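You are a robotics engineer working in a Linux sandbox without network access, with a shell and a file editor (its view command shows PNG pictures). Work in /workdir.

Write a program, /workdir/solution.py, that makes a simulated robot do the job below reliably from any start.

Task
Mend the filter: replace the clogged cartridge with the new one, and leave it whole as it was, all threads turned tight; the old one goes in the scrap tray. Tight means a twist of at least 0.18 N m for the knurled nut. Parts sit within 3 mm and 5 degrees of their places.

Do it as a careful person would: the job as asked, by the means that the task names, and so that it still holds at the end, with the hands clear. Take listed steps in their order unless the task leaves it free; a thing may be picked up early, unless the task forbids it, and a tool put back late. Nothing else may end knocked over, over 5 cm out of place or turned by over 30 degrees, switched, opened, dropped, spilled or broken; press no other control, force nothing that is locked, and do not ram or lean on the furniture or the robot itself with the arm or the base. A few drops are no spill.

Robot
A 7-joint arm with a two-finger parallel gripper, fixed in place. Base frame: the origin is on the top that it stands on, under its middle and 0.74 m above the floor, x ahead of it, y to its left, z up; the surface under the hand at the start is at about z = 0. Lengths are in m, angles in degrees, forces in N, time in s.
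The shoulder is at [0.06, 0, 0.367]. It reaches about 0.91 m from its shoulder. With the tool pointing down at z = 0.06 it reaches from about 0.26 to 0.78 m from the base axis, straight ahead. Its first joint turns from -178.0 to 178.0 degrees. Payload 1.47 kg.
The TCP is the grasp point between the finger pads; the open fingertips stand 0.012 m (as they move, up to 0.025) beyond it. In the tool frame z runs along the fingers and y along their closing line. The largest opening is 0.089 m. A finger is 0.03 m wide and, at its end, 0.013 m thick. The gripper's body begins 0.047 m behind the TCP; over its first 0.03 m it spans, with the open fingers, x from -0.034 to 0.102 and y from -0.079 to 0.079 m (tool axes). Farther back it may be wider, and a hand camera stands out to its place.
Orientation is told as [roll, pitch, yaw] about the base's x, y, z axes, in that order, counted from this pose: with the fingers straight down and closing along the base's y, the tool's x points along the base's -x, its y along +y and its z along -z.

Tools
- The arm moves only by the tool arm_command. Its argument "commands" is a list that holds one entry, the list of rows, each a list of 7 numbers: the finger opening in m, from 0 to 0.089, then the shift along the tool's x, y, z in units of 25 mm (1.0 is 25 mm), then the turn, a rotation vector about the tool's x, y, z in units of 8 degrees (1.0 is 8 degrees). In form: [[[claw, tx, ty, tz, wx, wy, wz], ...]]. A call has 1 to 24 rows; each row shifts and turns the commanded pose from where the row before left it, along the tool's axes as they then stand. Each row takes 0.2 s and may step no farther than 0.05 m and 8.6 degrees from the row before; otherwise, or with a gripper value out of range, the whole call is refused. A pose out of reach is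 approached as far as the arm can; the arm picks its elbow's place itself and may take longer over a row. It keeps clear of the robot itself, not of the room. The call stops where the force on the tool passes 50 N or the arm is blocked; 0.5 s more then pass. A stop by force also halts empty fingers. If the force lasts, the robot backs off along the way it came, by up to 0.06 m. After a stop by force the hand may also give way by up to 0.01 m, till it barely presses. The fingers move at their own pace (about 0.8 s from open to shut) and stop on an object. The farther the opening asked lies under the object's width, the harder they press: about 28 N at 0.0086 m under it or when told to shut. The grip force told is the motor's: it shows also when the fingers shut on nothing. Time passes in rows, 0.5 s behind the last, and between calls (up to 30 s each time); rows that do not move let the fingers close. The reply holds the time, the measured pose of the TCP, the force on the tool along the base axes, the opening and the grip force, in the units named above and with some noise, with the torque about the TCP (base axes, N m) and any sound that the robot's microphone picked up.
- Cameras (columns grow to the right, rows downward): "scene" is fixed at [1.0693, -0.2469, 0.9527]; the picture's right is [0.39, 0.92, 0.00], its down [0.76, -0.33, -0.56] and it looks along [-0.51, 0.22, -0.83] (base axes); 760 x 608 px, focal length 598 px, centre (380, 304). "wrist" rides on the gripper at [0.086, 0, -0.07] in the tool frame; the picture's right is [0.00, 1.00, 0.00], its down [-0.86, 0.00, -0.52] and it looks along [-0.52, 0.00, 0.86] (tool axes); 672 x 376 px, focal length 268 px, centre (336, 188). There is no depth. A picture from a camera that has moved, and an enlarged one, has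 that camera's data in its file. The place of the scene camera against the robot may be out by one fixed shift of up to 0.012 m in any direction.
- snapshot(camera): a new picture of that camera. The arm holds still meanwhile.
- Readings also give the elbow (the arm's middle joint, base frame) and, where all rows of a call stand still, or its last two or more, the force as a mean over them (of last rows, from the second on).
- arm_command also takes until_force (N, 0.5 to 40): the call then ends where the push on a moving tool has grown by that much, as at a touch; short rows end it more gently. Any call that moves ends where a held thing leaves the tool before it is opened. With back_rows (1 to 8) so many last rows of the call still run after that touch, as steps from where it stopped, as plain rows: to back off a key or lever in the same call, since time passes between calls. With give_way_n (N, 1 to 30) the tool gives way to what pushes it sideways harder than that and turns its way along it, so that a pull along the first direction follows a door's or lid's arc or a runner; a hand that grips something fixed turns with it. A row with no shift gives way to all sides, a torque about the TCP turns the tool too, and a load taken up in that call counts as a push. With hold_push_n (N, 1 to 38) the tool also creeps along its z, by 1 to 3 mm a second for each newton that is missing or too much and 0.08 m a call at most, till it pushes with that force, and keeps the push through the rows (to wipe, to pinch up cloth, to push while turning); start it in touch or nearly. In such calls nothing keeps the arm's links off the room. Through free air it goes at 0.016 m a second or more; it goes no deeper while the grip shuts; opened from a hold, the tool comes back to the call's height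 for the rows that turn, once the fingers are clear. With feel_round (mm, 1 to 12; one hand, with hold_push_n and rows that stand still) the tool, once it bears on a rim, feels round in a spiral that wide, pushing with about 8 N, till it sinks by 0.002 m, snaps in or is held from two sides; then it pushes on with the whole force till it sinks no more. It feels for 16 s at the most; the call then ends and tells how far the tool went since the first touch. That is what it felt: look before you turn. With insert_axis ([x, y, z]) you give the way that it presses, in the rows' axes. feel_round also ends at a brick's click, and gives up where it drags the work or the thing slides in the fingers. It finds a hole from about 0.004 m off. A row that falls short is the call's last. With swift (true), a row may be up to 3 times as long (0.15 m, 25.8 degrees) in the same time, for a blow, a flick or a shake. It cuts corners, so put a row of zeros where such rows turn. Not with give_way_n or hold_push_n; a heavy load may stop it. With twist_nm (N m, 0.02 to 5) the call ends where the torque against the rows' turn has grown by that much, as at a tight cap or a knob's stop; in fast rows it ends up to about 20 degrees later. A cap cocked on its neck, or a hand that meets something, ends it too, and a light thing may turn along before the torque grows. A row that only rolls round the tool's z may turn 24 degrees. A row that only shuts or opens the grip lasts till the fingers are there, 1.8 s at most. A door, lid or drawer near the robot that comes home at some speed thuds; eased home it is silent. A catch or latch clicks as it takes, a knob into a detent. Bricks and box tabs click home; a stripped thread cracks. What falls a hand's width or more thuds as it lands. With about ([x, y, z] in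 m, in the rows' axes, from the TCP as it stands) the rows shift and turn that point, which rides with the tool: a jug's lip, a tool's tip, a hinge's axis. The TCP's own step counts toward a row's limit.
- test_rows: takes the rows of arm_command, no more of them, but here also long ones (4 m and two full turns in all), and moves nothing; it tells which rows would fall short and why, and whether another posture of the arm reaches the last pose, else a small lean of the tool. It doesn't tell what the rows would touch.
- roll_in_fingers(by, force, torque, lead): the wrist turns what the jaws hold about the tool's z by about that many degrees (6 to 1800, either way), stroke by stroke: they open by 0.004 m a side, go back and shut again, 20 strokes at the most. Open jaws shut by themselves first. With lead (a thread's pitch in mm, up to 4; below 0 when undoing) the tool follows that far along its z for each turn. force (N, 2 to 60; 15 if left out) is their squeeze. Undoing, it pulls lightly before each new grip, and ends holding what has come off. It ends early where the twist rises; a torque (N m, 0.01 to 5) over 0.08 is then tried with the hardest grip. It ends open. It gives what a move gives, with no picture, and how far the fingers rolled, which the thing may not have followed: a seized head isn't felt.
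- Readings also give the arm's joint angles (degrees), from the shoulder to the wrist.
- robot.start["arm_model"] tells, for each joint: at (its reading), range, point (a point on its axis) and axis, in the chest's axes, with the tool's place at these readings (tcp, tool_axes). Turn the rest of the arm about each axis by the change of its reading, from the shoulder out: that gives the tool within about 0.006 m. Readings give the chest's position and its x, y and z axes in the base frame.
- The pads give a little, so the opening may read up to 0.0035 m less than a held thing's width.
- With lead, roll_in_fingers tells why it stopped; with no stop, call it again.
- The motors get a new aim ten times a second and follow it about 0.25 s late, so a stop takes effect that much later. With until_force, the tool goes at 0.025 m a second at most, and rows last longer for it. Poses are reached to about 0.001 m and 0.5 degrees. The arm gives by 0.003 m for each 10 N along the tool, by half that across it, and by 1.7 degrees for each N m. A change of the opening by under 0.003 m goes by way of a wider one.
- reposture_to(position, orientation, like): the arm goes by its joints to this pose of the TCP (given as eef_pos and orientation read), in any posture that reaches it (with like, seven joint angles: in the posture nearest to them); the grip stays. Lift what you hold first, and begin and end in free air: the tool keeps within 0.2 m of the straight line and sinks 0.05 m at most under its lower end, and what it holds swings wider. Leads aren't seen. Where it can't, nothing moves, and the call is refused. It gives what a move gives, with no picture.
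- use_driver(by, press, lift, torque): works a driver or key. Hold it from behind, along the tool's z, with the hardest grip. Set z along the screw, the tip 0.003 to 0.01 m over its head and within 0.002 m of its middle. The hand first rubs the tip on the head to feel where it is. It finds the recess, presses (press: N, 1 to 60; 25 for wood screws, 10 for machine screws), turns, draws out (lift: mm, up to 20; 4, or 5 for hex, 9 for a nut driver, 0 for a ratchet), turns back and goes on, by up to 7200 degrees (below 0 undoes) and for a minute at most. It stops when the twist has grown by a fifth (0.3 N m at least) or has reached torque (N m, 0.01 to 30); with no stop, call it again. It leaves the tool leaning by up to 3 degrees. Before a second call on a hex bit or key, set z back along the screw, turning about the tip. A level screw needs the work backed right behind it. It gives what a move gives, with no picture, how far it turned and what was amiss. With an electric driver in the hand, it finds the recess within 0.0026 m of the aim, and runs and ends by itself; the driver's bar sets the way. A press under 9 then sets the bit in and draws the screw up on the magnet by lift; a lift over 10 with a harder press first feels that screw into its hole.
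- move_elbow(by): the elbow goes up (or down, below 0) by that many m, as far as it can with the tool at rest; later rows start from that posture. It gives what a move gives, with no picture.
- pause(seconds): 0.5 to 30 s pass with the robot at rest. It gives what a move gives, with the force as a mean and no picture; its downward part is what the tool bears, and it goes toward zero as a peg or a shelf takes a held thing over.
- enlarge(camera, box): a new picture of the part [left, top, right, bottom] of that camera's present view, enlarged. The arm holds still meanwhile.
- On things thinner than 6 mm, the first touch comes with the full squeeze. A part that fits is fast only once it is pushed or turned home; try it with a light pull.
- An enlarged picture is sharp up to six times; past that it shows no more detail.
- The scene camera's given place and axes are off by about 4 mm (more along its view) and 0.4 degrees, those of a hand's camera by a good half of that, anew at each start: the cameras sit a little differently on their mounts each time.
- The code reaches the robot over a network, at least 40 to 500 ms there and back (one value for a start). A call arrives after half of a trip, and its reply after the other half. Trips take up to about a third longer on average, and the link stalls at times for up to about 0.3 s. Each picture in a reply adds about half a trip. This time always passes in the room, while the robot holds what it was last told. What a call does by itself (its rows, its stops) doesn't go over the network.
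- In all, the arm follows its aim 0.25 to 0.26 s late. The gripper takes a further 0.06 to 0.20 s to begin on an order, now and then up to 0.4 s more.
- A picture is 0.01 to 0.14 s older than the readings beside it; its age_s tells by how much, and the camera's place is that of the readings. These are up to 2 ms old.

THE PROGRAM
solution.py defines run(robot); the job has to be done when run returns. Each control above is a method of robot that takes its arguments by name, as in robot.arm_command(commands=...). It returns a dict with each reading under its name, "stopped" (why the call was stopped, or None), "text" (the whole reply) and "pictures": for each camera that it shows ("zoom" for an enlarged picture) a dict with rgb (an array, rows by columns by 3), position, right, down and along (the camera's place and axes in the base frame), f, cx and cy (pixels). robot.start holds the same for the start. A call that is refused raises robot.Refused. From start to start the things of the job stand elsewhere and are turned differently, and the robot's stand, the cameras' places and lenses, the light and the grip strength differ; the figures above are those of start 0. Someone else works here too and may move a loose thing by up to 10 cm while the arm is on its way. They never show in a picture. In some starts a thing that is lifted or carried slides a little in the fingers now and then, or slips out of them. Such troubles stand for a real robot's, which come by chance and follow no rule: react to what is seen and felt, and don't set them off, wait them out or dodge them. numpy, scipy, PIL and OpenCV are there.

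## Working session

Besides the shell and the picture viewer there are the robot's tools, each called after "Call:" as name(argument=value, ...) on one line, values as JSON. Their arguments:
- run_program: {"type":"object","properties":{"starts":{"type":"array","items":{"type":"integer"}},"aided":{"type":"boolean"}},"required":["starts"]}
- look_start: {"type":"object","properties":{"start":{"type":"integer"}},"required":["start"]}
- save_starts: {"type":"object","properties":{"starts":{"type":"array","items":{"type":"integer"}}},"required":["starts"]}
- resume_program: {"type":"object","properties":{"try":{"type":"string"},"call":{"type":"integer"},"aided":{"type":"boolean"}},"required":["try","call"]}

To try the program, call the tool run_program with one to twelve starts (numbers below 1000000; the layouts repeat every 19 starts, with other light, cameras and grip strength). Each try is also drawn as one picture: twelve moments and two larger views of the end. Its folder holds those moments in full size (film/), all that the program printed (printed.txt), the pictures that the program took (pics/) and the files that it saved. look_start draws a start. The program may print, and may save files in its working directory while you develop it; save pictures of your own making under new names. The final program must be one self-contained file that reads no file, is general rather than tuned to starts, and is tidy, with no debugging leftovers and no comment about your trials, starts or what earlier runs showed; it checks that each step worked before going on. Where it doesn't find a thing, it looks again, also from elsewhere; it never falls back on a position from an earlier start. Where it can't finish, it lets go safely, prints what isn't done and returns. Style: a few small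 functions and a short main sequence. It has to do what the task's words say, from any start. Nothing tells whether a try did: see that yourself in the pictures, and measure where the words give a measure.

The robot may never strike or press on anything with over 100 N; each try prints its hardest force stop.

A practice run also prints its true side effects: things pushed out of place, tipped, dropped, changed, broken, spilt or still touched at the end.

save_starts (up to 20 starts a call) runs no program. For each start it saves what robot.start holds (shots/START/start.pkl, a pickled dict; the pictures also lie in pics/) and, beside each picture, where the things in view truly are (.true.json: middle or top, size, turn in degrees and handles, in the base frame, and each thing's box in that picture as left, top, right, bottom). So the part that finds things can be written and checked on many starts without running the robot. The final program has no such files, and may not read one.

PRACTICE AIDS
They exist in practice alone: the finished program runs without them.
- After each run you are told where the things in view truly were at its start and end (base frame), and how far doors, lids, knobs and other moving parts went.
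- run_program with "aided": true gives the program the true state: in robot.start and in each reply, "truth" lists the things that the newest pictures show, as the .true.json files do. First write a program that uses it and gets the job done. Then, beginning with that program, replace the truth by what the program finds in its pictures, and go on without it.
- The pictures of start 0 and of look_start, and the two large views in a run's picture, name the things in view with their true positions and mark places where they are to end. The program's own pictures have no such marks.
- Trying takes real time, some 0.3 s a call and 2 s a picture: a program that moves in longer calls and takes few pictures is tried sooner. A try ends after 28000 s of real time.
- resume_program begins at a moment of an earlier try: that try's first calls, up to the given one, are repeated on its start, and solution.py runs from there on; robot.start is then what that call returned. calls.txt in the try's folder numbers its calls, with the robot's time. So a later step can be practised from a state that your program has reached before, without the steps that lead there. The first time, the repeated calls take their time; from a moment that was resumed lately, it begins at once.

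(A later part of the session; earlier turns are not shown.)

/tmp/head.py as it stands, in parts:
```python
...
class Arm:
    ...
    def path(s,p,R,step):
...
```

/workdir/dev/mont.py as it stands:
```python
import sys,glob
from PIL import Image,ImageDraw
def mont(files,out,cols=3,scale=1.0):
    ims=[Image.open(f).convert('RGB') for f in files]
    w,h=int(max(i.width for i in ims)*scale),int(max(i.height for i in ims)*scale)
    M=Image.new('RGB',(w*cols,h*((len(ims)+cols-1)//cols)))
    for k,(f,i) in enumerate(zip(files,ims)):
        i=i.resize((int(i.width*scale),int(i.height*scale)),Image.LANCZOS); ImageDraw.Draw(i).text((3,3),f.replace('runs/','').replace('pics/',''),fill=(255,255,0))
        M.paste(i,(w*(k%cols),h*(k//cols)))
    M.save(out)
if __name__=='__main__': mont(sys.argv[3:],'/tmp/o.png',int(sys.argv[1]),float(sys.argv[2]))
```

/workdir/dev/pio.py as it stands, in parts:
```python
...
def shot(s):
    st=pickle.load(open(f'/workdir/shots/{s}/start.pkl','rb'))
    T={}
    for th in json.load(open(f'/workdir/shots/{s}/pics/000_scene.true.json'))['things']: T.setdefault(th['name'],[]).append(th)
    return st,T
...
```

Call:
run_program(starts=[0,2,9,4], aided=true)

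```text
start 0: the program ran to its end; ended at 523 s after 111 calls; force stops 1, the hardest at 50 N; side effects: pf hood is still touched; picture: runs/015_start0/film.png
truly, at the start (base frame, m): new cartridge middle [0.699, -0.058, 0.035], turned -28.0 degrees; filter hood middle [0.55, 0.02, 0.09], turned 0.0 degrees; knurled nut middle [0.486, 0.02, 0.133], turned 0.0 degrees; knurled nut middle [0.614, 0.02, 0.133], turned 0.0 degrees; clogged cartridge middle [0.55, 0.02, 0.065], turned 0.0 degrees; scrap tray top [0.847, -0.001, 0.004], turned 14.0 degrees; leaflet middle [0.237, 0.383, 0.133], turned 13.0 degrees
truly, at the end (base frame, m): new cartridge middle [0.551, 0.02, 0.065], turned -16.0 degrees; filter hood middle [0.551, 0.02, 0.119], turned -3.0 degrees; knurled nut middle [0.401, -0.051, 0.008], turned 158.0 degrees; knurled nut middle [0.374, 0.021, 0.008], turned -133.0 degrees; clogged cartridge middle [0.852, -0.002, 0.039], turned -6.0 degrees; scrap tray top [0.847, -0.001, 0.004], turned 14.0 degrees; scrap tray middle [0.847, -0.001, 0.018], turned 14.0 degrees
off t 198.1 [0.4861, 0.0205, 0.1665] [-0.2, 0.0, -17.4] F [0.1, -0.7, -1.0] T [-0.02, 0.01, 0.01] gap 0.0272 27.9 q7 -156.4 STOP it has come off its thread and is still held
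    truth [([0.486, 0.021, 0.146], -32.0, 0), ([0.614, 0.02, 0.133], 0.0, 0)]
off t 381.0 [0.6137, 0.0199, 0.1648] [-0.2, 0.0, 12.2] F [0.3, -0.2, -1.1] T [0.01, 0.0, -0.02] gap 0.0271 28.2 q7 -172.0 STOP it has come off its thread and is still held
    truth [([0.401, -0.051, 0.008], 158.0, 0), ([0.614, 0.02, 0.144], 60.0, 0)]
grip z 0.1542 off [0.  0.1] ori [0.7, 0.1, 90.1] F [0.4, 0.3, 0.6] 
    truth [([0.551, 0.022, 0.219], 0.0, 1)]
    truth [([0.421, 0.149, 0.06], 0.0, 0)]
lean axis [ 3.32162956e-01 -4.22062205e-04 -9.43221921e-01]
tray z 0.0813 off [ 0.9 -0.6] ori [0.0, 19.6, 179.8] F [-0.3, 0.0, 0.0] stopped in row 13: the force on the tool changed b
    truth [([0.852, -0.002, 0.039], -6.0, 0)]
    truth [([0.551, 0.02, 0.09], -22.0, 0)]
cart touch 0.002 z 0.119 off [-0.1  3. ] ori [-0.2, 0.1, 179.8] F [-0.3, 0.1, 0.0] stopped in row 10: the force on the tool changed b
    truth [([0.552, 0.023, 0.079], -16.0, 0)]
feel z 0.1052 off [-1.3  1.1] ori [0.4, 0.0, 179.9] F [-0.4, 0.0, 1.0] stopped in row 5: it sank and bears again, or is h
     ['the tool went since the first touch: [-0.0006, 0.0001, -0.0108]', 'stops so far: 1, the hardest at 50 N', 'stopped in row 5: it sank and bears again, or is held from two sides; the commanded pose is now the measured one']
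    truth [([0.551, 0.021, 0.065], -16.0, 1)]
    truth [([0.551, 0.02, 0.065], -16.0, 0)]
    truth [([0.55, 0.02, 0.164], -1.0, 0)]
over cart z 0.1957 off [0.7 0.1] ori [0.1, -0.3, 89.9] F [0.1, 0.3, -2.4] 
SHORT [0.54896 0.02016 0.18728] time: 522.4
eef_pos: [0.5514, 0.0199, 0.1934]
orientation: [0.1, -0.2, 89.9]
ft_force: [-1.3, -1.0, 9.2]
torque: [-0.03, 0.25, 0.07]
finger_gap: 0.0252
gripper_force: 27.4
joint angles: [-39.6, 20.1, 43.5, 121.6, -19.2, 45.3, 106.1]
elbow: [0.1878, -0.0592, 0.6296]
joints allow a turn about the tool's z of: [80.0, -310.0]
chest position: [0.0001, 0.0001, 0.3669]
chest axes: [[1.0, 0.0, 0.0001], [0.0, 1.0, 0.0], [-0.0001, 0.0, 1.0]]
stops so far: 1, the hardest at 50 N

start 2: the program ran to its end; ended at 423 s after 77 calls; force stops 2, the hardest at 72 N; side effects: none; picture: runs/015_start2/film.png
truly, at the start (base frame, m): new cartridge middle [0.731, 0.273, 0.035], turned 35.0 degrees; filter hood middle [0.55, 0.28, 0.09], turned -180.0 degrees; knurled nut middle [0.614, 0.28, 0.133], turned -180.0 degrees; knurled nut middle [0.486, 0.28, 0.133], turned -180.0 degrees; clogged cartridge middle [0.55, 0.28, 0.065], turned -180.0 degrees; scrap tray top [0.288, 0.32, 0.004], turned 165.0 degrees; scrap tray middle [0.288, 0.32, 0.018], turned 165.0 degrees
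truly, at the end (base frame, m): new cartridge middle [0.731, 0.273, 0.035], turned 35.0 degrees; filter hood middle [0.64, 0.15, 0.06], turned -180.0 degrees; knurled nut middle [0.422, 0.17, 0.008], turned 28.0 degrees; knurled nut middle [0.371, 0.17, 0.008], turned 45.0 degrees; clogged cartridge middle [0.288, 0.319, 0.039], turned -131.0 degrees; scrap tray top [0.288, 0.32, 0.004], turned 165.0 degrees; scrap tray middle [0.288, 0.32, 0.018], turned 165.0 degrees; leaflet middle [0.794, -0.034, 0.133], turned 164.0 degrees
off t 167.1 [0.6143, 0.2807, 0.1659] [0.1, -0.1, 26.8] F [-0.4, 0.3, -0.9] T [-0.01, -0.01, 0.03] gap 0.028 27.7 q7 -161.0 STOP it has come off its thread and is still held
    truth [([0.614, 0.28, 0.144], -151.0, 0), ([0.486, 0.28, 0.133], -180.0, 0)]
off t 343.0 [0.4854, 0.2798, 0.1643] [-0.1, -0.1, 43.3] F [-0.1, 0.0, -0.5] T [0.0, -0.02, 0.01] gap 0.0272 28.1 q7 -167.3 STOP it has come off its thread and is still held
    truth [([0.422, 0.17, 0.008], 28.0, 0), ([0.486, 0.28, 0.144], -120.0, 0)]
grip z 0.1543 off [-0.2 -0.4] ori [0.0, 0.0, -90.0] F [0.0, -0.3, -0.1] 
    truth [([0.55, 0.278, 0.226], -180.0, 0)]
    truth [([0.64, 0.15, 0.06], -180.0, 0)]
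lean axis [ 0.  0. -1.]
tray z 0.0788 off [ 0.5 -0.1] ori [0.2, 0.1, -125.7] F [-1.2, -0.2, 0.9] stopped in row 13: the force on the tool changed b
    truth [([0.288, 0.319, 0.039], -131.0, 0)]
SHORT [0.55 0.28 0.13] time: 422.6
eef_pos: [0.5473, 0.2835, 0.1252]
orientation: [0.5, -1.6, -179.3]
ft_force: [1.1, 0.1, 0.0]
torque: [-0.01, 0.01, 0.0]
finger_gap: 0.0
gripper_force: 0.1
joint angles: [9.5, 37.1, 23.2, 103.3, -19.1, 45.1, 41.8]
elbow: [0.2675, 0.055, 0.5712]
joints allow a turn about the tool's z of: [180.0, -240.0]
chest position: [0.0001, -0.0001, 0.3671]
chest axes: [[1.0, 0.0, 0.0], [0.0, 1.0, 0.0], [0.0, 0.0, 1.0]]
stops so far: 2, the hardest at 72 N

start 9: the program ran to its end; ended at 796 s after 40 calls; force stops 0; side effects: none; picture: runs/015_start9/film.png
truly, at the start (base frame, m): new cartridge middle [0.713, 0.205, 0.035], turned -26.0 degrees; filter hood middle [0.55, 0.18, 0.09], turned -180.0 degrees; knurled nut middle [0.614, 0.18, 0.133], turned -180.0 degrees; knurled nut middle [0.486, 0.18, 0.133], turned -180.0 degrees; clogged cartridge middle [0.55, 0.18, 0.065], turned -180.0 degrees; scrap tray top [0.286, 0.225, 0.004], turned -163.0 degrees; scrap tray middle [0.286, 0.225, 0.018], turned -163.0 degrees
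truly, at the end (base frame, m): new cartridge middle [0.713, 0.205, 0.035], turned -26.0 degrees; filter hood middle [0.55, 0.18, 0.09], turned -180.0 degrees; knurled nut middle [0.421, 0.069, 0.008], turned 33.0 degrees; knurled nut middle [0.486, 0.18, 0.139], turned -46.0 degrees; clogged cartridge middle [0.55, 0.18, 0.065], turned -180.0 degrees; scrap tray top [0.286, 0.225, 0.004], turned -163.0 degrees; scrap tray middle [0.286, 0.225, 0.018], turned -163.0 degrees
off t 334.1 [0.614, 0.181, 0.1705] [-0.1, 0.1, 27.6] F [-0.6, -0.6, 0.1] T [-0.01, 0.0, 0.01] gap 0.0276 28.2 q7 -169.7 STOP it has come off its thread and is still held
    truth [([0.614, 0.181, 0.145], -131.0, 0), ([0.486, 0.18, 0.133], -180.0, 0)]
DIE not off

start 4: the program ran to its end; ended at 535 s after 95 calls; force stops 0; side effects: none; picture: runs/015_start4/film.png
truly, at the start (base frame, m): new cartridge middle [0.504, -0.08, 0.035], turned 82.0 degrees; filter hood middle [0.55, 0.02, 0.09], turned 0.0 degrees; knurled nut middle [0.486, 0.02, 0.133], turned 0.0 degrees; knurled nut middle [0.614, 0.02, 0.133], turned 0.0 degrees; clogged cartridge middle [0.55, 0.02, 0.065], turned 0.0 degrees; scrap tray top [0.79, 0.059, 0.004], turned -18.0 degrees; leaflet middle [0.367, 0.295, 0.133], turned 14.0 degrees
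truly, at the end (base frame, m): new cartridge middle [0.55, 0.019, 0.065], turned 93.0 degrees; filter hood middle [0.42, 0.15, 0.06], turned 0.0 degrees; knurled nut middle [0.4, -0.05, 0.008], turned -22.0 degrees; knurled nut middle [0.371, 0.02, 0.008], turned 19.0 degrees; clogged cartridge middle [0.81, 0.061, 0.029], turned 92.0 degrees; leaflet middle [0.367, 0.295, 0.133], turned 14.0 degrees; scrap tray middle [0.79, 0.059, 0.018], turned -18.0 degrees
off t 184.4 [0.486, 0.0201, 0.1625] [0.0, 0.0, -17.4] F [-0.6, -0.5, -1.0] T [-0.03, 0.01, 0.01] gap 0.0272 27.7 q7 -156.6 STOP it has come off its thread and is still held
    truth [([0.486, 0.02, 0.143], 149.0, 0), ([0.614, 0.02, 0.133], 0.0, 0)]
off t 408.7 [0.6133, 0.02, 0.1651] [-0.6, -0.2, 12.3] F [0.1, 0.7, -0.9] T [0.01, -0.02, -0.02] gap 0.0278 28.1 q7 -172.2 STOP it has come off its thread and is still held
    truth [([0.4, -0.05, 0.008], -22.0, 0), ([0.614, 0.02, 0.144], -157.0, 0)]
grip z 0.1534 off [ 0.2 -0.8] ori [0.8, -0.1, 90.1] F [0.6, -0.6, 0.4] 
    truth [([0.552, 0.02, 0.222], 0.0, 0)]
    truth [([0.42, 0.15, 0.06], 0.0, 0)]
lean axis [ 0.14691732  0.01187414 -0.9890775 ]
tray z 0.0805 off [-0.2  0.4] ori [0.0, 8.3, -175.2] F [0.1, 0.7, 0.4] stopped in row 12: the force on the tool changed b
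    truth [([0.81, 0.061, 0.029], 92.0, 90)]
    truth [([0.548, 0.02, 0.087], 93.0, 1)]
cart touch 0.002 z 0.1098 off [0.5 1.4] ori [-0.2, 0.0, 179.9] F [-0.2, -0.3, 0.6] stopped in row 17: the force on the tool changed b
    truth [([0.551, 0.021, 0.066], 93.0, 1)]
feel z 0.1097 off [ 2.1 -2. ] ori [-1.0, 0.2, 179.7] F [-1.8, 7.5, 5.6] 
     ['the tool went since the first touch: [0.0014, -0.0035, 0.0001]']
    truth [([0.552, 0.019, 0.066], 94.0, 3)]
    truth [([0.55, 0.019, 0.065], 93.0, 0)]
SHORT [0.42 0.15 0.2 ] time: 534.4
eef_pos: [0.4219, 0.1447, 0.1959]
orientation: [0.1, 1.0, 89.8]
ft_force: [0.5, 0.1, 0.7]
torque: [0.0, 0.02, 0.0]
finger_gap: 0.05
gripper_force: 0.1
joint angles: [-38.8, -4.7, 61.2, 143.5, 5.0, 39.3, 108.6]
elbow: [0.0911, 0.0377, 0.6597]
joints allow a turn about the tool's z of: [110.0, -280.0]
chest position: [0.0001, 0.0001, 0.3671]
chest axes: [[1.0, 0.0, 0.0], [0.0, 1.0, 0.0], [0.0, 0.0, 1.0]]
```

```bash
cd /workdir; cut -c1-220 runs/015_start9/calls.txt | tail -32; echo; cut -c1-200 runs/015_start2/calls.txt | tail -14; echo; grep -n -i -B3 -A2 'limit' runs/015_start0/calls.txt | cut -c1-200
```

```text
9 151.8 s roll_in_fingers
10 157.4 s arm_command
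11 160.0 s arm_command
12 235.9 s roll_in_fingers
13 237.8 s arm_command
14 284.4 s roll_in_fingers
15 288.1 s arm_command
16 334.1 s roll_in_fingers
17 334.4 s snapshot
18 336.1 s arm_command
19 337.1 s arm_command
20 342.7 s arm_command
21 344.2 s arm_command
22 346.8 s arm_command
23 348.2 s arm_command
24 350.1 s arm_command
25 352.3 s arm_command
26 354.5 s arm_command
27 420.7 s roll_in_fingers
28 426.3 s arm_command
29 429.1 s arm_command
30 495.5 s roll_in_fingers
31 501.1 s arm_command
32 503.8 s arm_command
33 544.7 s roll_in_fingers
34 548.2 s arm_command
35 629.0 s roll_in_fingers
36 633.6 s arm_command
37 713.6 s roll_in_fingers
38 718.2 s arm_command
39 791.1 s roll_in_fingers
40 795.7 s arm_command

64 396.7 s arm_command
65 399.5 s arm_command
66 400.9 s arm_command
67 404.2 s arm_command
68 406.2 s arm_command
69 407.2 s arm_command
70 407.4 s snapshot
71 409.7 s arm_command
72 415.4 s arm_command
73 417.0 s arm_command
74 418.2 s arm_command
75 419.6 s arm_command
76 421.4 s arm_command
77 422.6 s arm_command
```

View /workdir/runs/015_start2/film.png

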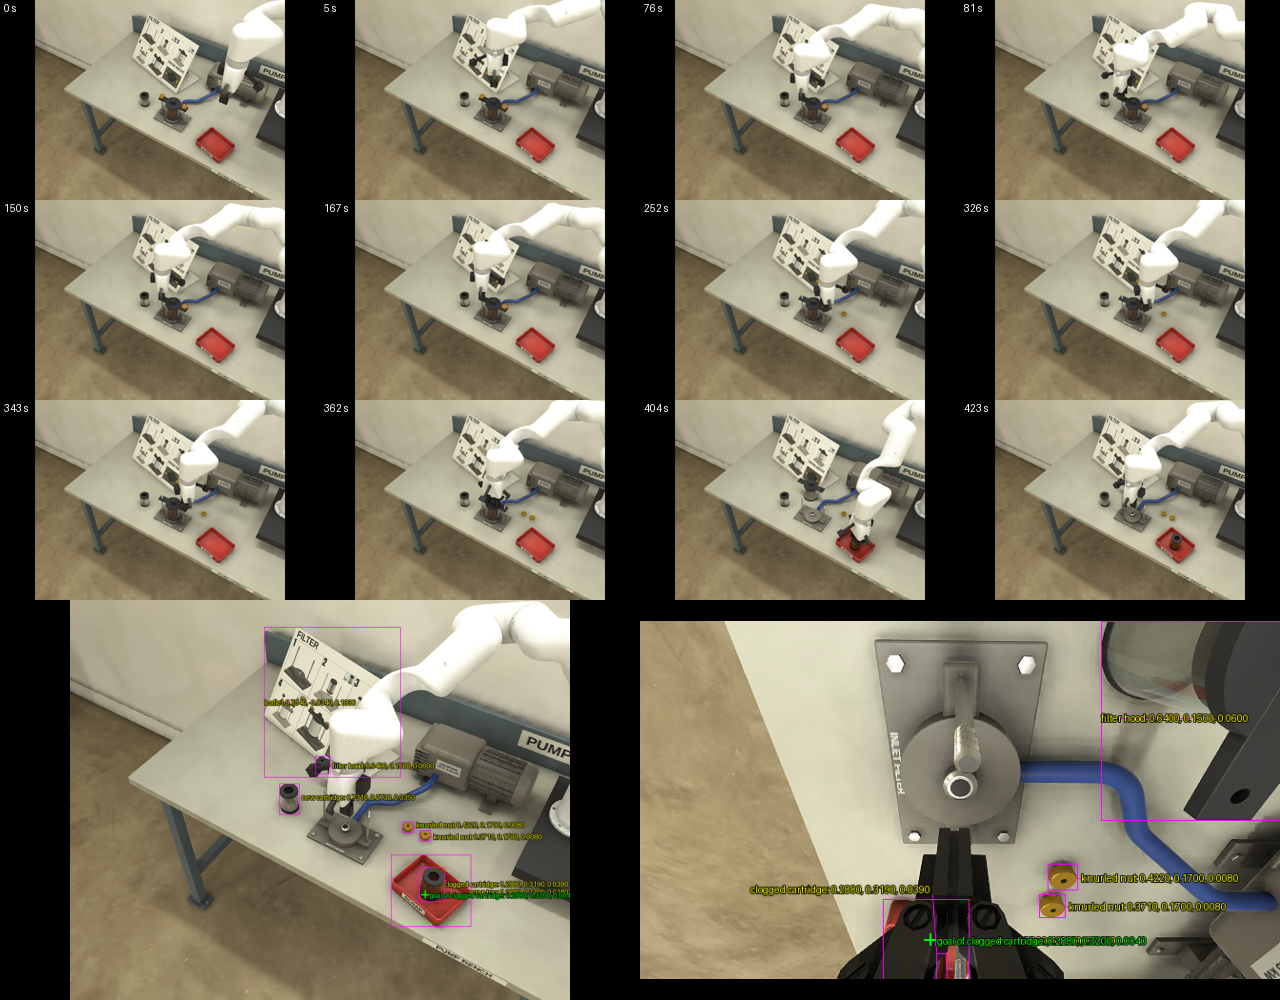

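```bash
cd /workdir; ls runs/015_start0/pics/*zoom.png runs/015_start4/pics/*zoom.png; python3 dev/mont.py 3 0.8 runs/011_start9/pics/{064,073,110,117}_zoom.png $(ls runs/015_start0/pics/*zoom.png | tail -3) runs/011_start9/pics/140_wrist.png $(ls runs/014_start3/pics/*zoom.png | head -1)
```

```text
runs/015_start0/pics/055_zoom.png
runs/015_start0/pics/066_zoom.png
runs/015_start0/pics/103_zoom.png
runs/015_start0/pics/123_zoom.png
runs/015_start4/pics/061_zoom.png
runs/015_start4/pics/072_zoom.png
runs/015_start4/pics/109_zoom.pngTraceback (most recent call last):
  File "/workdir/dev/mont.py", line 11, in <module>
    if __name__=='__main__': mont(sys.argv[3:],'/tmp/o.png',int(sys.argv[1]),float(sys.argv[2]))
                             ~~~~^^^^^^^^^^^^^^^^^^^^^^^^^^^^^^^^^^^^^^^^^^^^^^^^^^^^^^^^^^^^^^^
  File "/workdir/dev/mont.py", line 4, in mont
    ims=[Image.open(f).convert('RGB') for f in files]
         ~~~~~~~~~~^^^
    fp = builtins.open(filename, "rb")
FileNotFoundError: [Errno 2] No such file or directory: 'runs/011_start9/pics/064_zoom.png'
```

View /tmp/o.png

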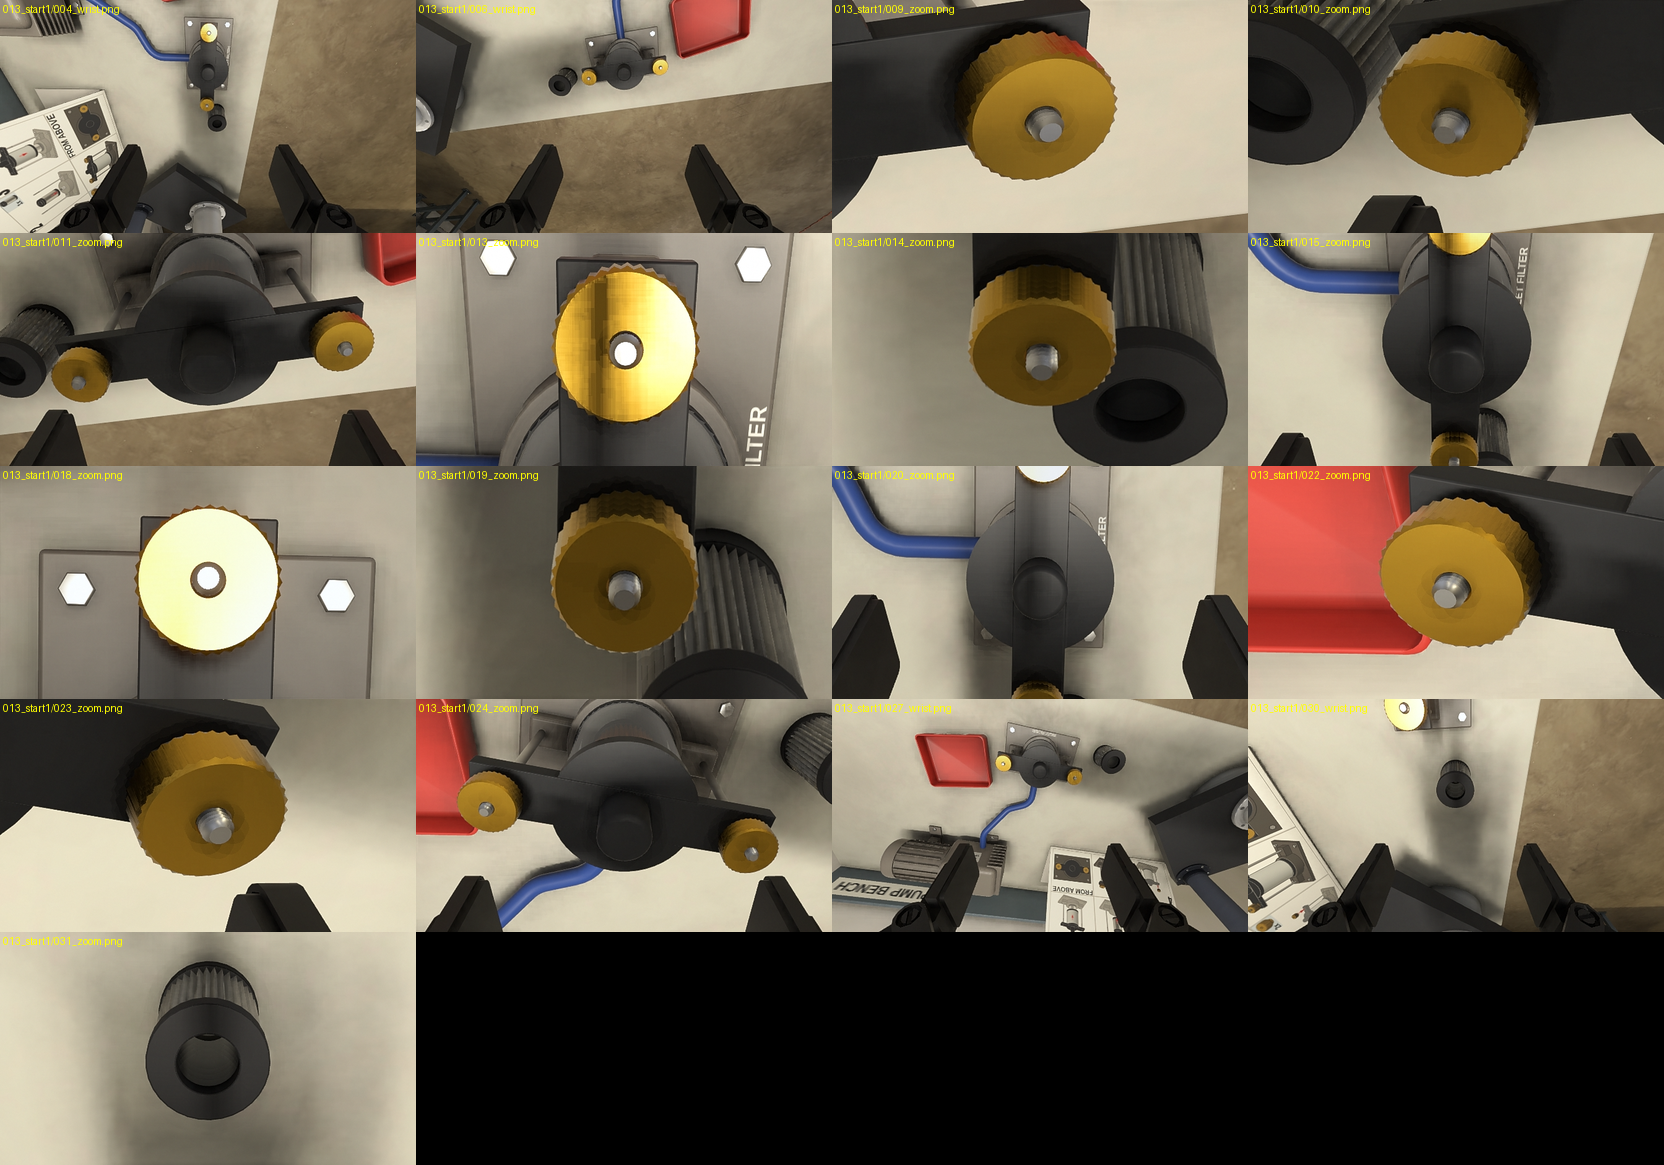

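```bash
cd /workdir; rm /tmp/o.png; python3 dev/mont.py 3 0.8 runs/011_start9/pics/{073,110,117}_*.png $(ls runs/015_start0/pics/*zoom.png | tail -3) runs/011_start9/pics/140_*.png $(ls runs/014_start3/pics/*zoom.png | head -2)
```

```text
(no output)
```

View /tmp/o.png

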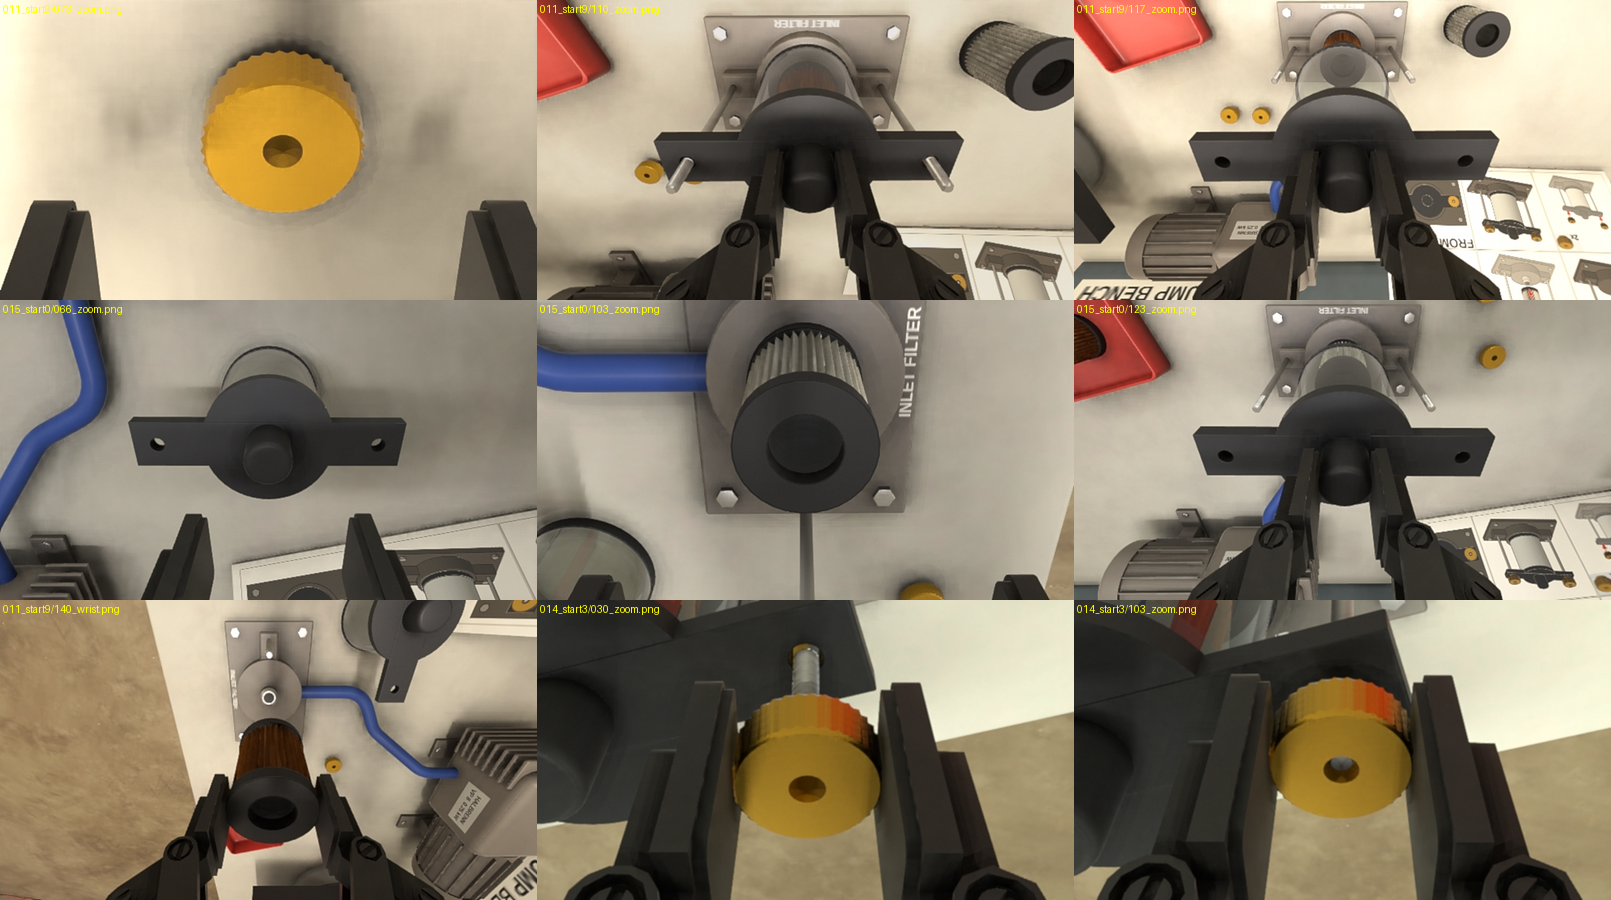

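```bash
cd /workdir; cat > dev/vis.py <<'EOF'
"""Swap the cartridge of the bench filter: nuts off, hood off, old out, new in, hood on, nuts tight.

Lengths are in m and angles in degrees. A part's pose is the middle of its top face and its axes.
"""
from collections import namedtuple

import cv2
import numpy as np
from scipy.ndimage import map_coordinates
from scipy.optimize import least_squares
from scipy.spatial.transform import Rotation

UP = np.array([0.0, 0.0, 1.0])
DOWN = np.diag([-1.0, 1.0, -1.0])
CELL = 0.002
GRID = np.stack(np.meshgrid(*[np.arange(-0.96, 0.96, CELL)] * 2), -1)

Pose = namedtuple('Pose', 'p R')
Rim = namedtuple('Rim', 'points normals top bottom')
Part = namedtuple('Part', 'name colour rims yaws height width grasp contrast')


class Failure(Exception):
    """A step that did not work."""


# ---------------------------------------------------------------- geometry

def about(axis, angle):
    return Rotation.from_euler(axis, angle, degrees=True).as_matrix()


def wrap(angle, period=360):
    return (angle + period / 2) % period - period / 2


def heading(v):
    return np.degrees(np.arctan2(v[1], v[0]))


def distance(a, b):
    return np.linalg.norm(np.asarray(a)[..., :2] - np.asarray(b)[..., :2], axis=-1)


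def at_height(xy, z):
    xy = np.asarray(xy)[..., :2]
    return np.concatenate([xy, np.full_like(xy[..., :1], z)], -1)


def circle(radius, top, bottom):
    a = np.radians(np.arange(2.5, 360, 5))
    normals = np.stack([np.cos(a), np.sin(a), 0 * a], 1)
    return Rim(radius * normals, normals, top, bottom)


def oblong(half_x, half_y, top, bottom):
    t = np.linspace(-0.97, 0.97, 30)
    one = np.ones_like(t)
    x, y = np.r_[one, -t, -one, t], np.r_[t, one, -t, -one]
    return Rim(np.c_[x * half_x, y * half_y, 0 * x], np.c_[np.trunc(x), np.trunc(y), 0 * x], top, bottom)


def union(*rims):
    """The rims without the stretches that lie inside one of the others."""
    def outside(rim):
        keep = np.ones(len(rim.points), bool)
        for other in rims:
            if other is not rim:
                keep &= ((rim.points[:, None] - other.points) * other.normals).sum(2).max(1) > 0.002
        return rim._replace(points=rim.points[keep], normals=rim.normals[keep])
    return [outside(rim) for rim in rims]


NUT = Part('nut', 'brass', [circle(0.0136, -0.001, -0.0095)], [0], 0.016, 0.028, 0.012, 0.08)
CARTRIDGE = Part('cartridge', 'dark', [circle(0.025, 0, -0.006)], [0], 0.07, 0.05, 0.005, 0.4)
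HOOD = Part('hood', 'dark', union(circle(0.0385, 0, -0.008), oblong(0.078, 0.014, 0, -0.008)),
            range(0, 180, 6), 0.095, 0.026, 0.029, 0.5)
TRAY = Part('tray', 'red', [oblong(0.075, 0.06, 0, 0)], range(0, 180, 6), 0.035, None, None, 0.1)
STUD_OFFSET = 0.064
HOOD_SEAT = 0.125
CARTRIDGE_SEAT = 0.1
NUT_SEAT = HOOD_SEAT + NUT.height


# ---------------------------------------------------------------- pictures

class View:
    """One picture: its camera, its colour channels, and which pixels the hand leaves free."""

    def __init__(self, picture, white=None, mount=np.zeros(6)):
        rgb = picture['rgb'].astype('f4')
        if white is None:
            light = rgb.sum(2)
            pale = (light > np.percentile(light, 55)) & (rgb.max(2) < 250)
            white = 3 * np.median(rgb[pale] / light[pale, None], 0)
        r, g, b = (rgb / white).transpose(2, 0, 1)
        total = r + g + b + 30
        self.white = white
        self.colour = dict(dark=-np.log(total), brass=np.clip((g - b) / total, 0, 0.2),
                           red=np.clip((r - 2 * g + b) / total, 0, 0.25), blue=(b - r) / total)
        self.free = np.ones(total.shape, 'u1')
        self.f = picture['f']
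        self.centre = np.array([picture['cx'], picture['cy']]) - 0.5
        axes = np.array([picture['right'], picture['down'], picture['along']]).T
        self.told = Pose(np.array(picture['position']), Rotation.from_matrix(axes).as_matrix())
        self.remount(mount)

    def remount(self, mount):
        p, R = self.told
        self.p, self.R = p + R @ mount[:3], R @ Rotation.from_rotvec(mount[3:]).as_matrix()
        return self

    def project(self, points):
        d = (points - self.p) @ self.R
        return self.centre + self.f * d[..., :2] / np.maximum(d[..., 2:], 1e-4)

    def hide(self, points):
        hull = cv2.convexHull(np.clip(self.project(points), -9999, 9999).astype('i4'))
        cv2.fillConvexPoly(self.free, hull, 0)

    def plan(self, image, z):
        """The image as seen from above on the level z; NaN where the picture does not show it."""
        uv = self.project(at_height(GRID, z)).astype('f4')
        image = np.where(self.free, image, np.nan).astype('f4')
        return cv2.remap(image, uv, None, cv2.INTER_LINEAR, borderValue=np.nan)


def cell_of(xy):
    i = np.clip(np.rint((np.asarray(xy)[..., :2] - GRID[0, 0]) / CELL).astype(int), 0, len(GRID) - 1)
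    return i[..., 1], i[..., 0]


def template(part, yaw):
    """Masks of the part's top face and of a band round it."""
    points = np.concatenate([rim.points for rim in part.rims]) @ about('z', yaw).T
    points = points[np.argsort(heading(points.T)), :2] / CELL
    half = int(abs(points).max()) + 6
    inside = np.zeros((2 * half + 1,) * 2, 'u1')
    cv2.fillPoly(inside, [np.rint((points + half) * 16).astype('i4')], 1, shift=4)
    gap = cv2.distanceTransform(1 - inside, cv2.DIST_L2, 3)
    depth = cv2.distanceTransform(inside, cv2.DIST_L2, 3)
    return (depth > 0) & (depth < 7), (gap > 0) & (gap < 4)


def search(views, part, z, where=True, count=1):
    """The likeliest poses of the part with its top on the level z, each with its contrast."""
    plans = np.array([view.plan(view.colour[part.colour], z) for view in views])
    seen = np.isfinite(plans).sum(0).astype('f4')
    total = np.nansum(plans, 0)
    best, yaws = np.zeros_like(total), np.zeros_like(total)
    for yaw in part.yaws:
        means = []
        for mask in template(part, yaw):
            kernel = (mask / mask.sum()).astype('f4')
            weight = cv2.filter2D(seen, -1, kernel)
            means.append(np.where(weight > 0.6, cv2.filter2D(total, -1, kernel) / np.maximum(weight, 0.6), np.nan))
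        score = np.nan_to_num(means[0] - means[1]) * where
        yaws[score > best] = yaw
        best = np.maximum(best, score)
    found = []
    while len(found) < count and best.max() > part.contrast:
        i = np.unravel_index(best.argmax(), best.shape)
        found.append((Pose(at_height(GRID[i], z), about('z', yaws[i])), best[i]))
        best[distance(GRID, GRID[i]) < 0.022] = 0
    return found


def silhouette(part, pose, eye):
    """Points and normals of the part's outline as seen from the eye, in the part's own axes."""
    eye = (eye - pose.p) @ pose.R
    points = []
    for rim in part.rims:
        facing = ((eye - rim.points) * rim.normals).sum(1) > 0
        points.append(rim.points + np.where(facing, rim.bottom, rim.top)[:, None] * UP)
    return np.concatenate(points), np.concatenate([rim.normals for rim in part.rims])


def edges(view, image, points, normals, reach):
    """The steepest fall of the image across each point of an outline: pixel, direction, validity."""
    uv = view.project(points)
    along = view.project(points + 1e-4 * np.cross(UP, normals)) - uv
    across = along[:, ::-1] * [-1, 1] / np.linalg.norm(along, axis=1)[:, None]
    steps = np.linspace(-reach, reach, 41)
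    u, v = (uv[:, None] + across[:, None] * steps[:, None]).transpose(2, 0, 1)
    image = np.where(view.free, cv2.GaussianBlur(image, (0, 0), max(0.7, reach / 12)), np.nan)
    fall = np.nan_to_num(-np.gradient(map_coordinates(image, [v, u], order=1, cval=np.nan), axis=1))
    k = fall[:, 1:-1].argmax(1) + 1
    a, b, c = (fall[np.arange(len(k)), k + d] for d in (-1, 0, 1))
    shift = steps[k] + (steps[1] - steps[0]) * 0.5 * (a - c) / np.minimum(a - 2 * b + c, -1e-9)
    return uv + across * shift[:, None], across, (b > a) & (b > c) & (b > 0.2 * np.percentile(b, 75))


def fit(view, part, guess, spread, reach=0.006):
    """Move the part's outline onto the picture's edges; returns the pose and the share that fits.

    spread tells how far the pose may stray from the guess: shifts and turns in the part's axes.
    """
    def placed(x):
        return Pose(guess.p + guess.R @ x[:3], guess.R @ Rotation.from_rotvec(x[3:], degrees=True).as_matrix())

    def miss(x):
        p, R = placed(x)
        return ((view.project(p + points @ R.T) - goal) * across).sum(1) / scale

    x, spread = np.zeros(6), np.maximum(spread, 1e-6)
    scale = view.f / np.linalg.norm(guess.p - view.p)
    for width in (reach, reach / 2, 0.002, 0.0012):
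        p, R = placed(x)
        points, normals = silhouette(part, Pose(p, R), view.p)
        goal, across, valid = edges(view, view.colour[part.colour], p + points @ R.T, normals @ R.T,
                                    max(2, width * scale))
        x = least_squares(lambda x: np.r_[np.arctan(miss(x)[valid] * 4 / width), x / spread], x, x_scale=spread).x
    return placed(x), np.mean(valid & (abs(miss(x)) < max(0.0006, 0.6 / scale)))
EOF
cat > dev/t1.py <<'EOF'
import sys,pickle,time; sys.path.insert(0,'dev')
from vis import *; import pio
for s in range(19):
    st,T=pio.shot(s); t=time.time()
    v=View(st['pictures']['scene'])
    N=search([v],NUT._replace(contrast=0.02),NUT_SEAT-.003,count=8)
    tr=np.array([n['centre'][:2] for n in T.get('knurled nut',[])])
    print(s,' '.join('%.3f%s'%(c,'*%d'%(1000*distance(tr,p.p).min()) if distance(tr,p.p).min()<.03 else '') for p,c in N),round(time.time()-t,2))
EOF
python3 dev/t1.py
```

```text
0 0.139*2 0.131*1 0.071 0.069 0.068 0.033 0.033 0.032 1.1
1 0.123*5 0.122*3 0.066 0.065 0.064 0.032 0.032 0.030 0.83
2 0.129*7 0.128*6 0.064 0.063 0.062 0.026 0.026 0.025 0.89
3 0.124*7 0.123*7 0.068 0.067 0.066*16 0.066 0.063*16 0.037 0.96
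4 0.120*16 0.109*12 0.061 0.061 0.060 0.030 0.029 0.027 0.86
5 0.118*10 0.109*9 0.094 0.072 0.069 0.042 0.041 0.038*19 0.84
6 0.139*0 0.125*1 0.077 0.060 0.059 0.032 0.029 0.029 0.9
7 0.138*1 0.136*1 0.061 0.058 0.058 0.032 0.029 0.026 0.83
8 0.144*9 0.143*7 0.075 0.068 0.067 0.037 0.033 0.028 0.91
9 0.122*1 0.119*1 0.062 0.062 0.062 0.047*24 0.046*24 0.032 0.91
10 0.116*7 0.112*8 0.063 0.061 0.060 0.046*19 0.039*21 0.038 0.83
11 0.139*10 0.135*7 0.076 0.066 0.066 0.042 0.036 0.028 0.97
12 0.135*11 0.129*12 0.074 0.070 0.068 0.041 0.039 0.023 0.93
13 0.110*15 0.109*8 0.055 0.055 0.045*14 0.042 0.031 0.030 0.91
14 0.119*5 0.114*7 0.080*18 0.080*17 0.059 0.057 0.056 0.033 0.88
15 0.117*12 0.115*16 0.091 0.064 0.064 0.044 0.043 0.041 0.9
16 0.131*12 0.127*10 0.077 0.072 0.070 0.039 0.039 0.033 0.93
17 0.135*12 0.133*12 0.066 0.065 0.061 0.039 0.030 0.028 0.94
18 0.123*5 0.119*6 0.069 0.069 0.067 0.036 0.035 0.035*18 0.86
```

```bash
cd /workdir; cat > dev/d13.py <<'EOF'
import sys,pickle,time; sys.path.insert(0,'dev')
from vis import *; import pio
S=[0,1,2,3,4,5,12,13,14,15,16,17]
def fingers(gap):
    return [np.array([[x,side*y,z] for x in (-.019,.019) for y,z in ((gap/2-.002,.027 if gap<.07 else .016),(gap/2+.017,.027 if gap<.07 else .016),(gap/2-.002,-.02),(.083,-.04),(.01,-.05))]) for side in (-1,1)]
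def mk(e,white=None,gap=.089,mount=np.zeros(6)):
    tag,pic,p,R=e; v=View(pic,white,mount)
    for f in fingers(gap): v.hide(p+f@R.T)
    return v
def load(s):
    L,T=pickle.load(open(f'runs/013_start{s}/log.pkl','rb')); D={}
    for t in T: D.setdefault(t['name'],[]).append(t)
    return L,D
EOF
cat > dev/t2.py <<'EOF'
from d13 import *
for s in S:
    L,T=load(s); V=[mk(e) for e in L if e[0]=='survey']
    V=[mk(e,V[0].white) for e in L if e[0]=='survey']
    out=[]
    for part,z,name in [(NUT,NUT_SEAT-.002,'knurled nut'),(CARTRIDGE,.07,'new cartridge'),(TRAY,.035,'scrap tray'),(HOOD,.125,'filter hood')]:
        t=time.time(); N=search(V,part._replace(contrast=.01),z,count=4 if part in (NUT,CARTRIDGE) else 1)
        tr=np.array([n.get('centre',n.get('top'))[:2] for n in T[name]])
        out.append(part.name[:4]+' '+' '.join('%.2f%s'%(c,'*%d'%(1000*distance(tr,p.p).min()) if distance(tr,p.p).min()<.03 else '') for p,c in N)+' (%.1fs)'%(time.time()-t))
    print(s,' | '.join(out))
cv2.imwrite('/tmp/o.png',(L[0][1]['rgb'][...,::-1]*(0.5+0.5*V[0].free[...,None])).astype('u1'))
EOF
python3 dev/t2.py
```

```text
0 nut 0.16*1 0.15*0 0.04 0.03 (0.9s) | cart 0.61*3 0.60 0.53 0.49 (0.8s) | tray 0.16*5 (10.7s) | hood 0.52 (10.6s)
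1 nut 0.15*1 0.12*1 0.05 0.03 (0.8s) | cart 0.75*3 0.50 0.49 0.45 (0.8s) | tray 0.19*3 (10.7s) | hood 0.50 (10.5s)
2 nut 0.14*0 0.11*1 0.03 0.02 (0.8s) | cart 0.73*5 0.46 0.46 0.45 (0.8s) | tray 0.17*12 (10.7s) | hood 0.61 (10.7s)
3 nut 0.14*2 0.12*0 0.03 0.03 (1.0s) | cart 0.69*3 0.58 0.49 0.49 (0.8s) | tray 0.19*3 (10.6s) | hood 0.41 (10.4s)
4 nut 0.15*1 0.15*0 0.03 0.03 (0.8s) | cart 0.62*2 0.60 0.51 0.50 (0.8s) | tray 0.19*2 (10.2s) | hood 0.54 (10.1s)
5 nut 0.15*1 0.11*1 0.08 0.04 (0.8s) | cart 0.68*4 0.50 0.42 0.42 (0.8s) | tray 0.16*3 (10.3s) | hood 0.43 (10.4s)
12 nut 0.13*2 0.13*2 0.08 0.03 (0.8s) | cart 0.69*3 0.54 0.48 0.47 (0.8s) | tray 0.15*3 (10.3s) | hood 0.46 (9.4s)
13 nut 0.15*0 0.12*0 0.02 0.02 (0.8s) | cart 0.69*1 0.51 0.46 0.41 (0.7s) | tray 0.16*0 (10.1s) | hood 0.50 (10.1s)
14 nut 0.14*0 0.14*2 0.04 0.03 (0.8s) | cart 0.71*2 0.48 0.45 0.40 (0.8s) | tray 0.19*4 (10.5s) | hood 0.45 (10.1s)
15 nut 0.15*0 0.10*0 0.07 0.03 (0.8s) | cart 0.72*1 0.55 0.46 0.39 (0.8s) | tray 0.15*12 (10.8s) | hood 0.38 (9.9s)
16 nut 0.14*0 0.14*1 0.04 0.03 (0.8s) | cart 0.70*2 0.46 0.38 0.35 (0.8s) | tray 0.16*3 (10.3s) | hood 0.35 (10.6s)
17 nut 0.15*0 0.13*0 0.03 0.02 (0.8s) | cart 0.75*2 0.50 0.46 0.40 (0.8s) | tray 0.16*2 (10.7s) | hood 0.42 (8.1s)
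```

View /tmp/o.png

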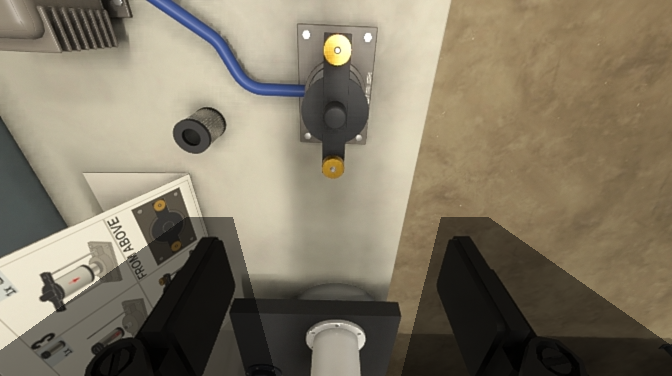

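```bash
cd /workdir; python3 - <<'EOF'
s=open('dev/vis.py').read()
a=s.index('def template('); b=s.index('def silhouette(')
s=s[:a]+'''def search(views, part, z, where=True, count=1):
    """The likeliest poses of the part with its top on the level z, each with its contrast.

    The contrast is what most of the outline shows between just inside and just outside.
    """
    plans = np.array([view.plan(view.colour[part.colour], z) for view in views])
    seen = np.isfinite(plans).sum(0)
    plan = np.nansum(plans, 0) / np.where(seen, seen, np.nan)
    marked = (plan > np.nanmedian(plan) + part.contrast).astype('u1')
    spots = GRID[where & (cv2.dilate(marked, np.ones((9, 9))) > 0)]
    points, normals = (np.concatenate([rim[i][::3] for rim in part.rims]) for i in (0, 1))
    scores = np.zeros((len(part.yaws), len(spots)))
    for score, yaw in zip(scores, part.yaws):
        inner, outer = (plan[cell_of(spots[:, None] + ((points + normals * d) @ about('z', yaw).T)[:, :2])]
                        for d in (-0.005, 0.005))
        score[:] = np.sort(np.nan_to_num(inner - outer), 1)[:, len(points) // 8:len(points) // 2].mean(1)
    found = []
    while len(found) < count and scores.max(initial=0) > part.contrast:
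        k, i = np.unravel_index(scores.argmax(), scores.shape)
        found.append((Pose(at_height(spots[i], z), about('z', part.yaws[k])), scores[k, i]))
        scores[:, distance(spots, spots[i]) < 0.022] = 0
    return found


'''+s[b:]
s=s.replace('CELL = 0.002','CELL = 0.003')
open('dev/vis.py','w').write(s)
EOF
sed -i 's/part._replace(contrast=.01)/part._replace(contrast={"dark":.2,"brass":.03,"red":.05}[part.colour])/' dev/t2.py; python3 dev/t2.py; python3 dev/t1.py
```

```text
0 nut 0.19*2 0.19*1 0.04 (0.4s) | cart 0.58*4 (0.4s) | tray 0.13*4 (1.1s) | hood 0.22*4 (7.3s)
1 nut 0.18*1 0.14*2 0.05 (0.2s) | cart 0.74*5 0.27 0.21 (0.3s) | tray 0.22*4 (1.3s) | hood  (9.1s)
2 nut 0.17*2 0.14*2 (0.3s) | cart 0.77*1 0.32 0.22 (0.3s) | tray 0.09*12 (1.2s) | hood  (6.5s)
3 nut 0.18*1 0.14*1 (0.2s) | cart 0.63*0 0.39 0.39 0.32 (0.3s) | tray 0.24*1 (1.3s) | hood  (7.9s)
4 nut 0.18*1 0.18*2 (0.2s) | cart 0.54*5 0.32 0.26 0.25 (0.3s) | tray 0.19*4 (0.8s) | hood  (8.7s)
5 nut 0.19*1 0.12*2 0.08 (0.2s) | cart 0.65*3 (0.2s) | tray 0.15*4 (0.9s) | hood  (7.8s)
12 nut 0.17*0 0.15*3 0.03 (0.3s) | cart 0.58*4 0.30 0.30 0.22 (0.3s) | tray 0.13*4 (1.1s) | hood  (11.8s)
13 nut 0.19*0 0.14*1 (0.3s) | cart 0.64*4 0.20 (0.3s) | tray 0.14*3 (1.2s) | hood  (7.5s)
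14 nut 0.18*1 0.17*2 (0.2s) | cart 0.64*4 (0.3s) | tray 0.18*4 (1.1s) | hood  (7.6s)
15 nut 0.20*1 0.12*1 0.05 (0.1s) | cart 0.78*3 0.22 0.20 (0.3s) | tray 0.07*14 (1.1s) | hood  (5.8s)
16 nut 0.17*2 0.17*1 0.04 (0.2s) | cart 0.68*2 (0.2s) | tray 0.14*4 (0.9s) | hood  (5.9s)
17 nut 0.19*1 0.15*2 (0.2s) | cart 0.76*4 0.24 0.23 (0.2s) | tray 0.15*3 (0.8s) | hood  (6.1s)
0 0.162*2 0.147*1 0.081 0.076 0.064 0.030 0.021 0.51
1 0.138*8 0.132*1 0.075 0.066 0.043 0.025 0.51
2 0.136*8 0.130*9 0.069 0.067 0.042 0.025 0.020 0.22
3 0.137*5 0.122*6 0.048*17 0.047 0.044 0.037 0.023 0.020 0.42
4 0.120*19 0.117*10 0.046 0.045 0.030 0.025 0.021 0.021 0.47
5 0.129*10 0.124*11 0.115 0.073 0.069 0.035 0.034 0.022 0.34
6 0.154*3 0.136*6 0.092 0.054 0.048 0.028 0.24
7 0.159*3 0.150*2 0.050 0.046 0.037 0.028 0.023 0.37
8 0.160*8 0.159*4 0.073 0.072 0.069 0.022 0.34
9 0.139*3 0.137*2 0.054 0.054 0.040 0.026*22 0.29
10 0.125*13 0.123*8 0.066 0.059 0.031 0.027*21 0.025 0.023 0.65
11 0.155*12 0.146*11 0.081 0.060 0.055 0.021 0.23
12 0.152*8 0.132*9 0.074 0.072 0.054 0.31
13 0.121*14 0.113*5 0.046 0.038 0.53
14 0.118*4 0.114*7 0.058*19 0.053*20 0.042 0.036 0.034 0.44
15 0.131*19 0.130*15 0.108 0.064 0.061 0.040 0.035 0.032 0.51
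16 0.139*15 0.130*16 0.086 0.081 0.077 0.038 0.036 0.032 0.36
17 0.152*12 0.144*14 0.073 0.068 0.045 0.038 0.021 0.39
18 0.135*7 0.134*8 0.055 0.049 0.048 0.22
```

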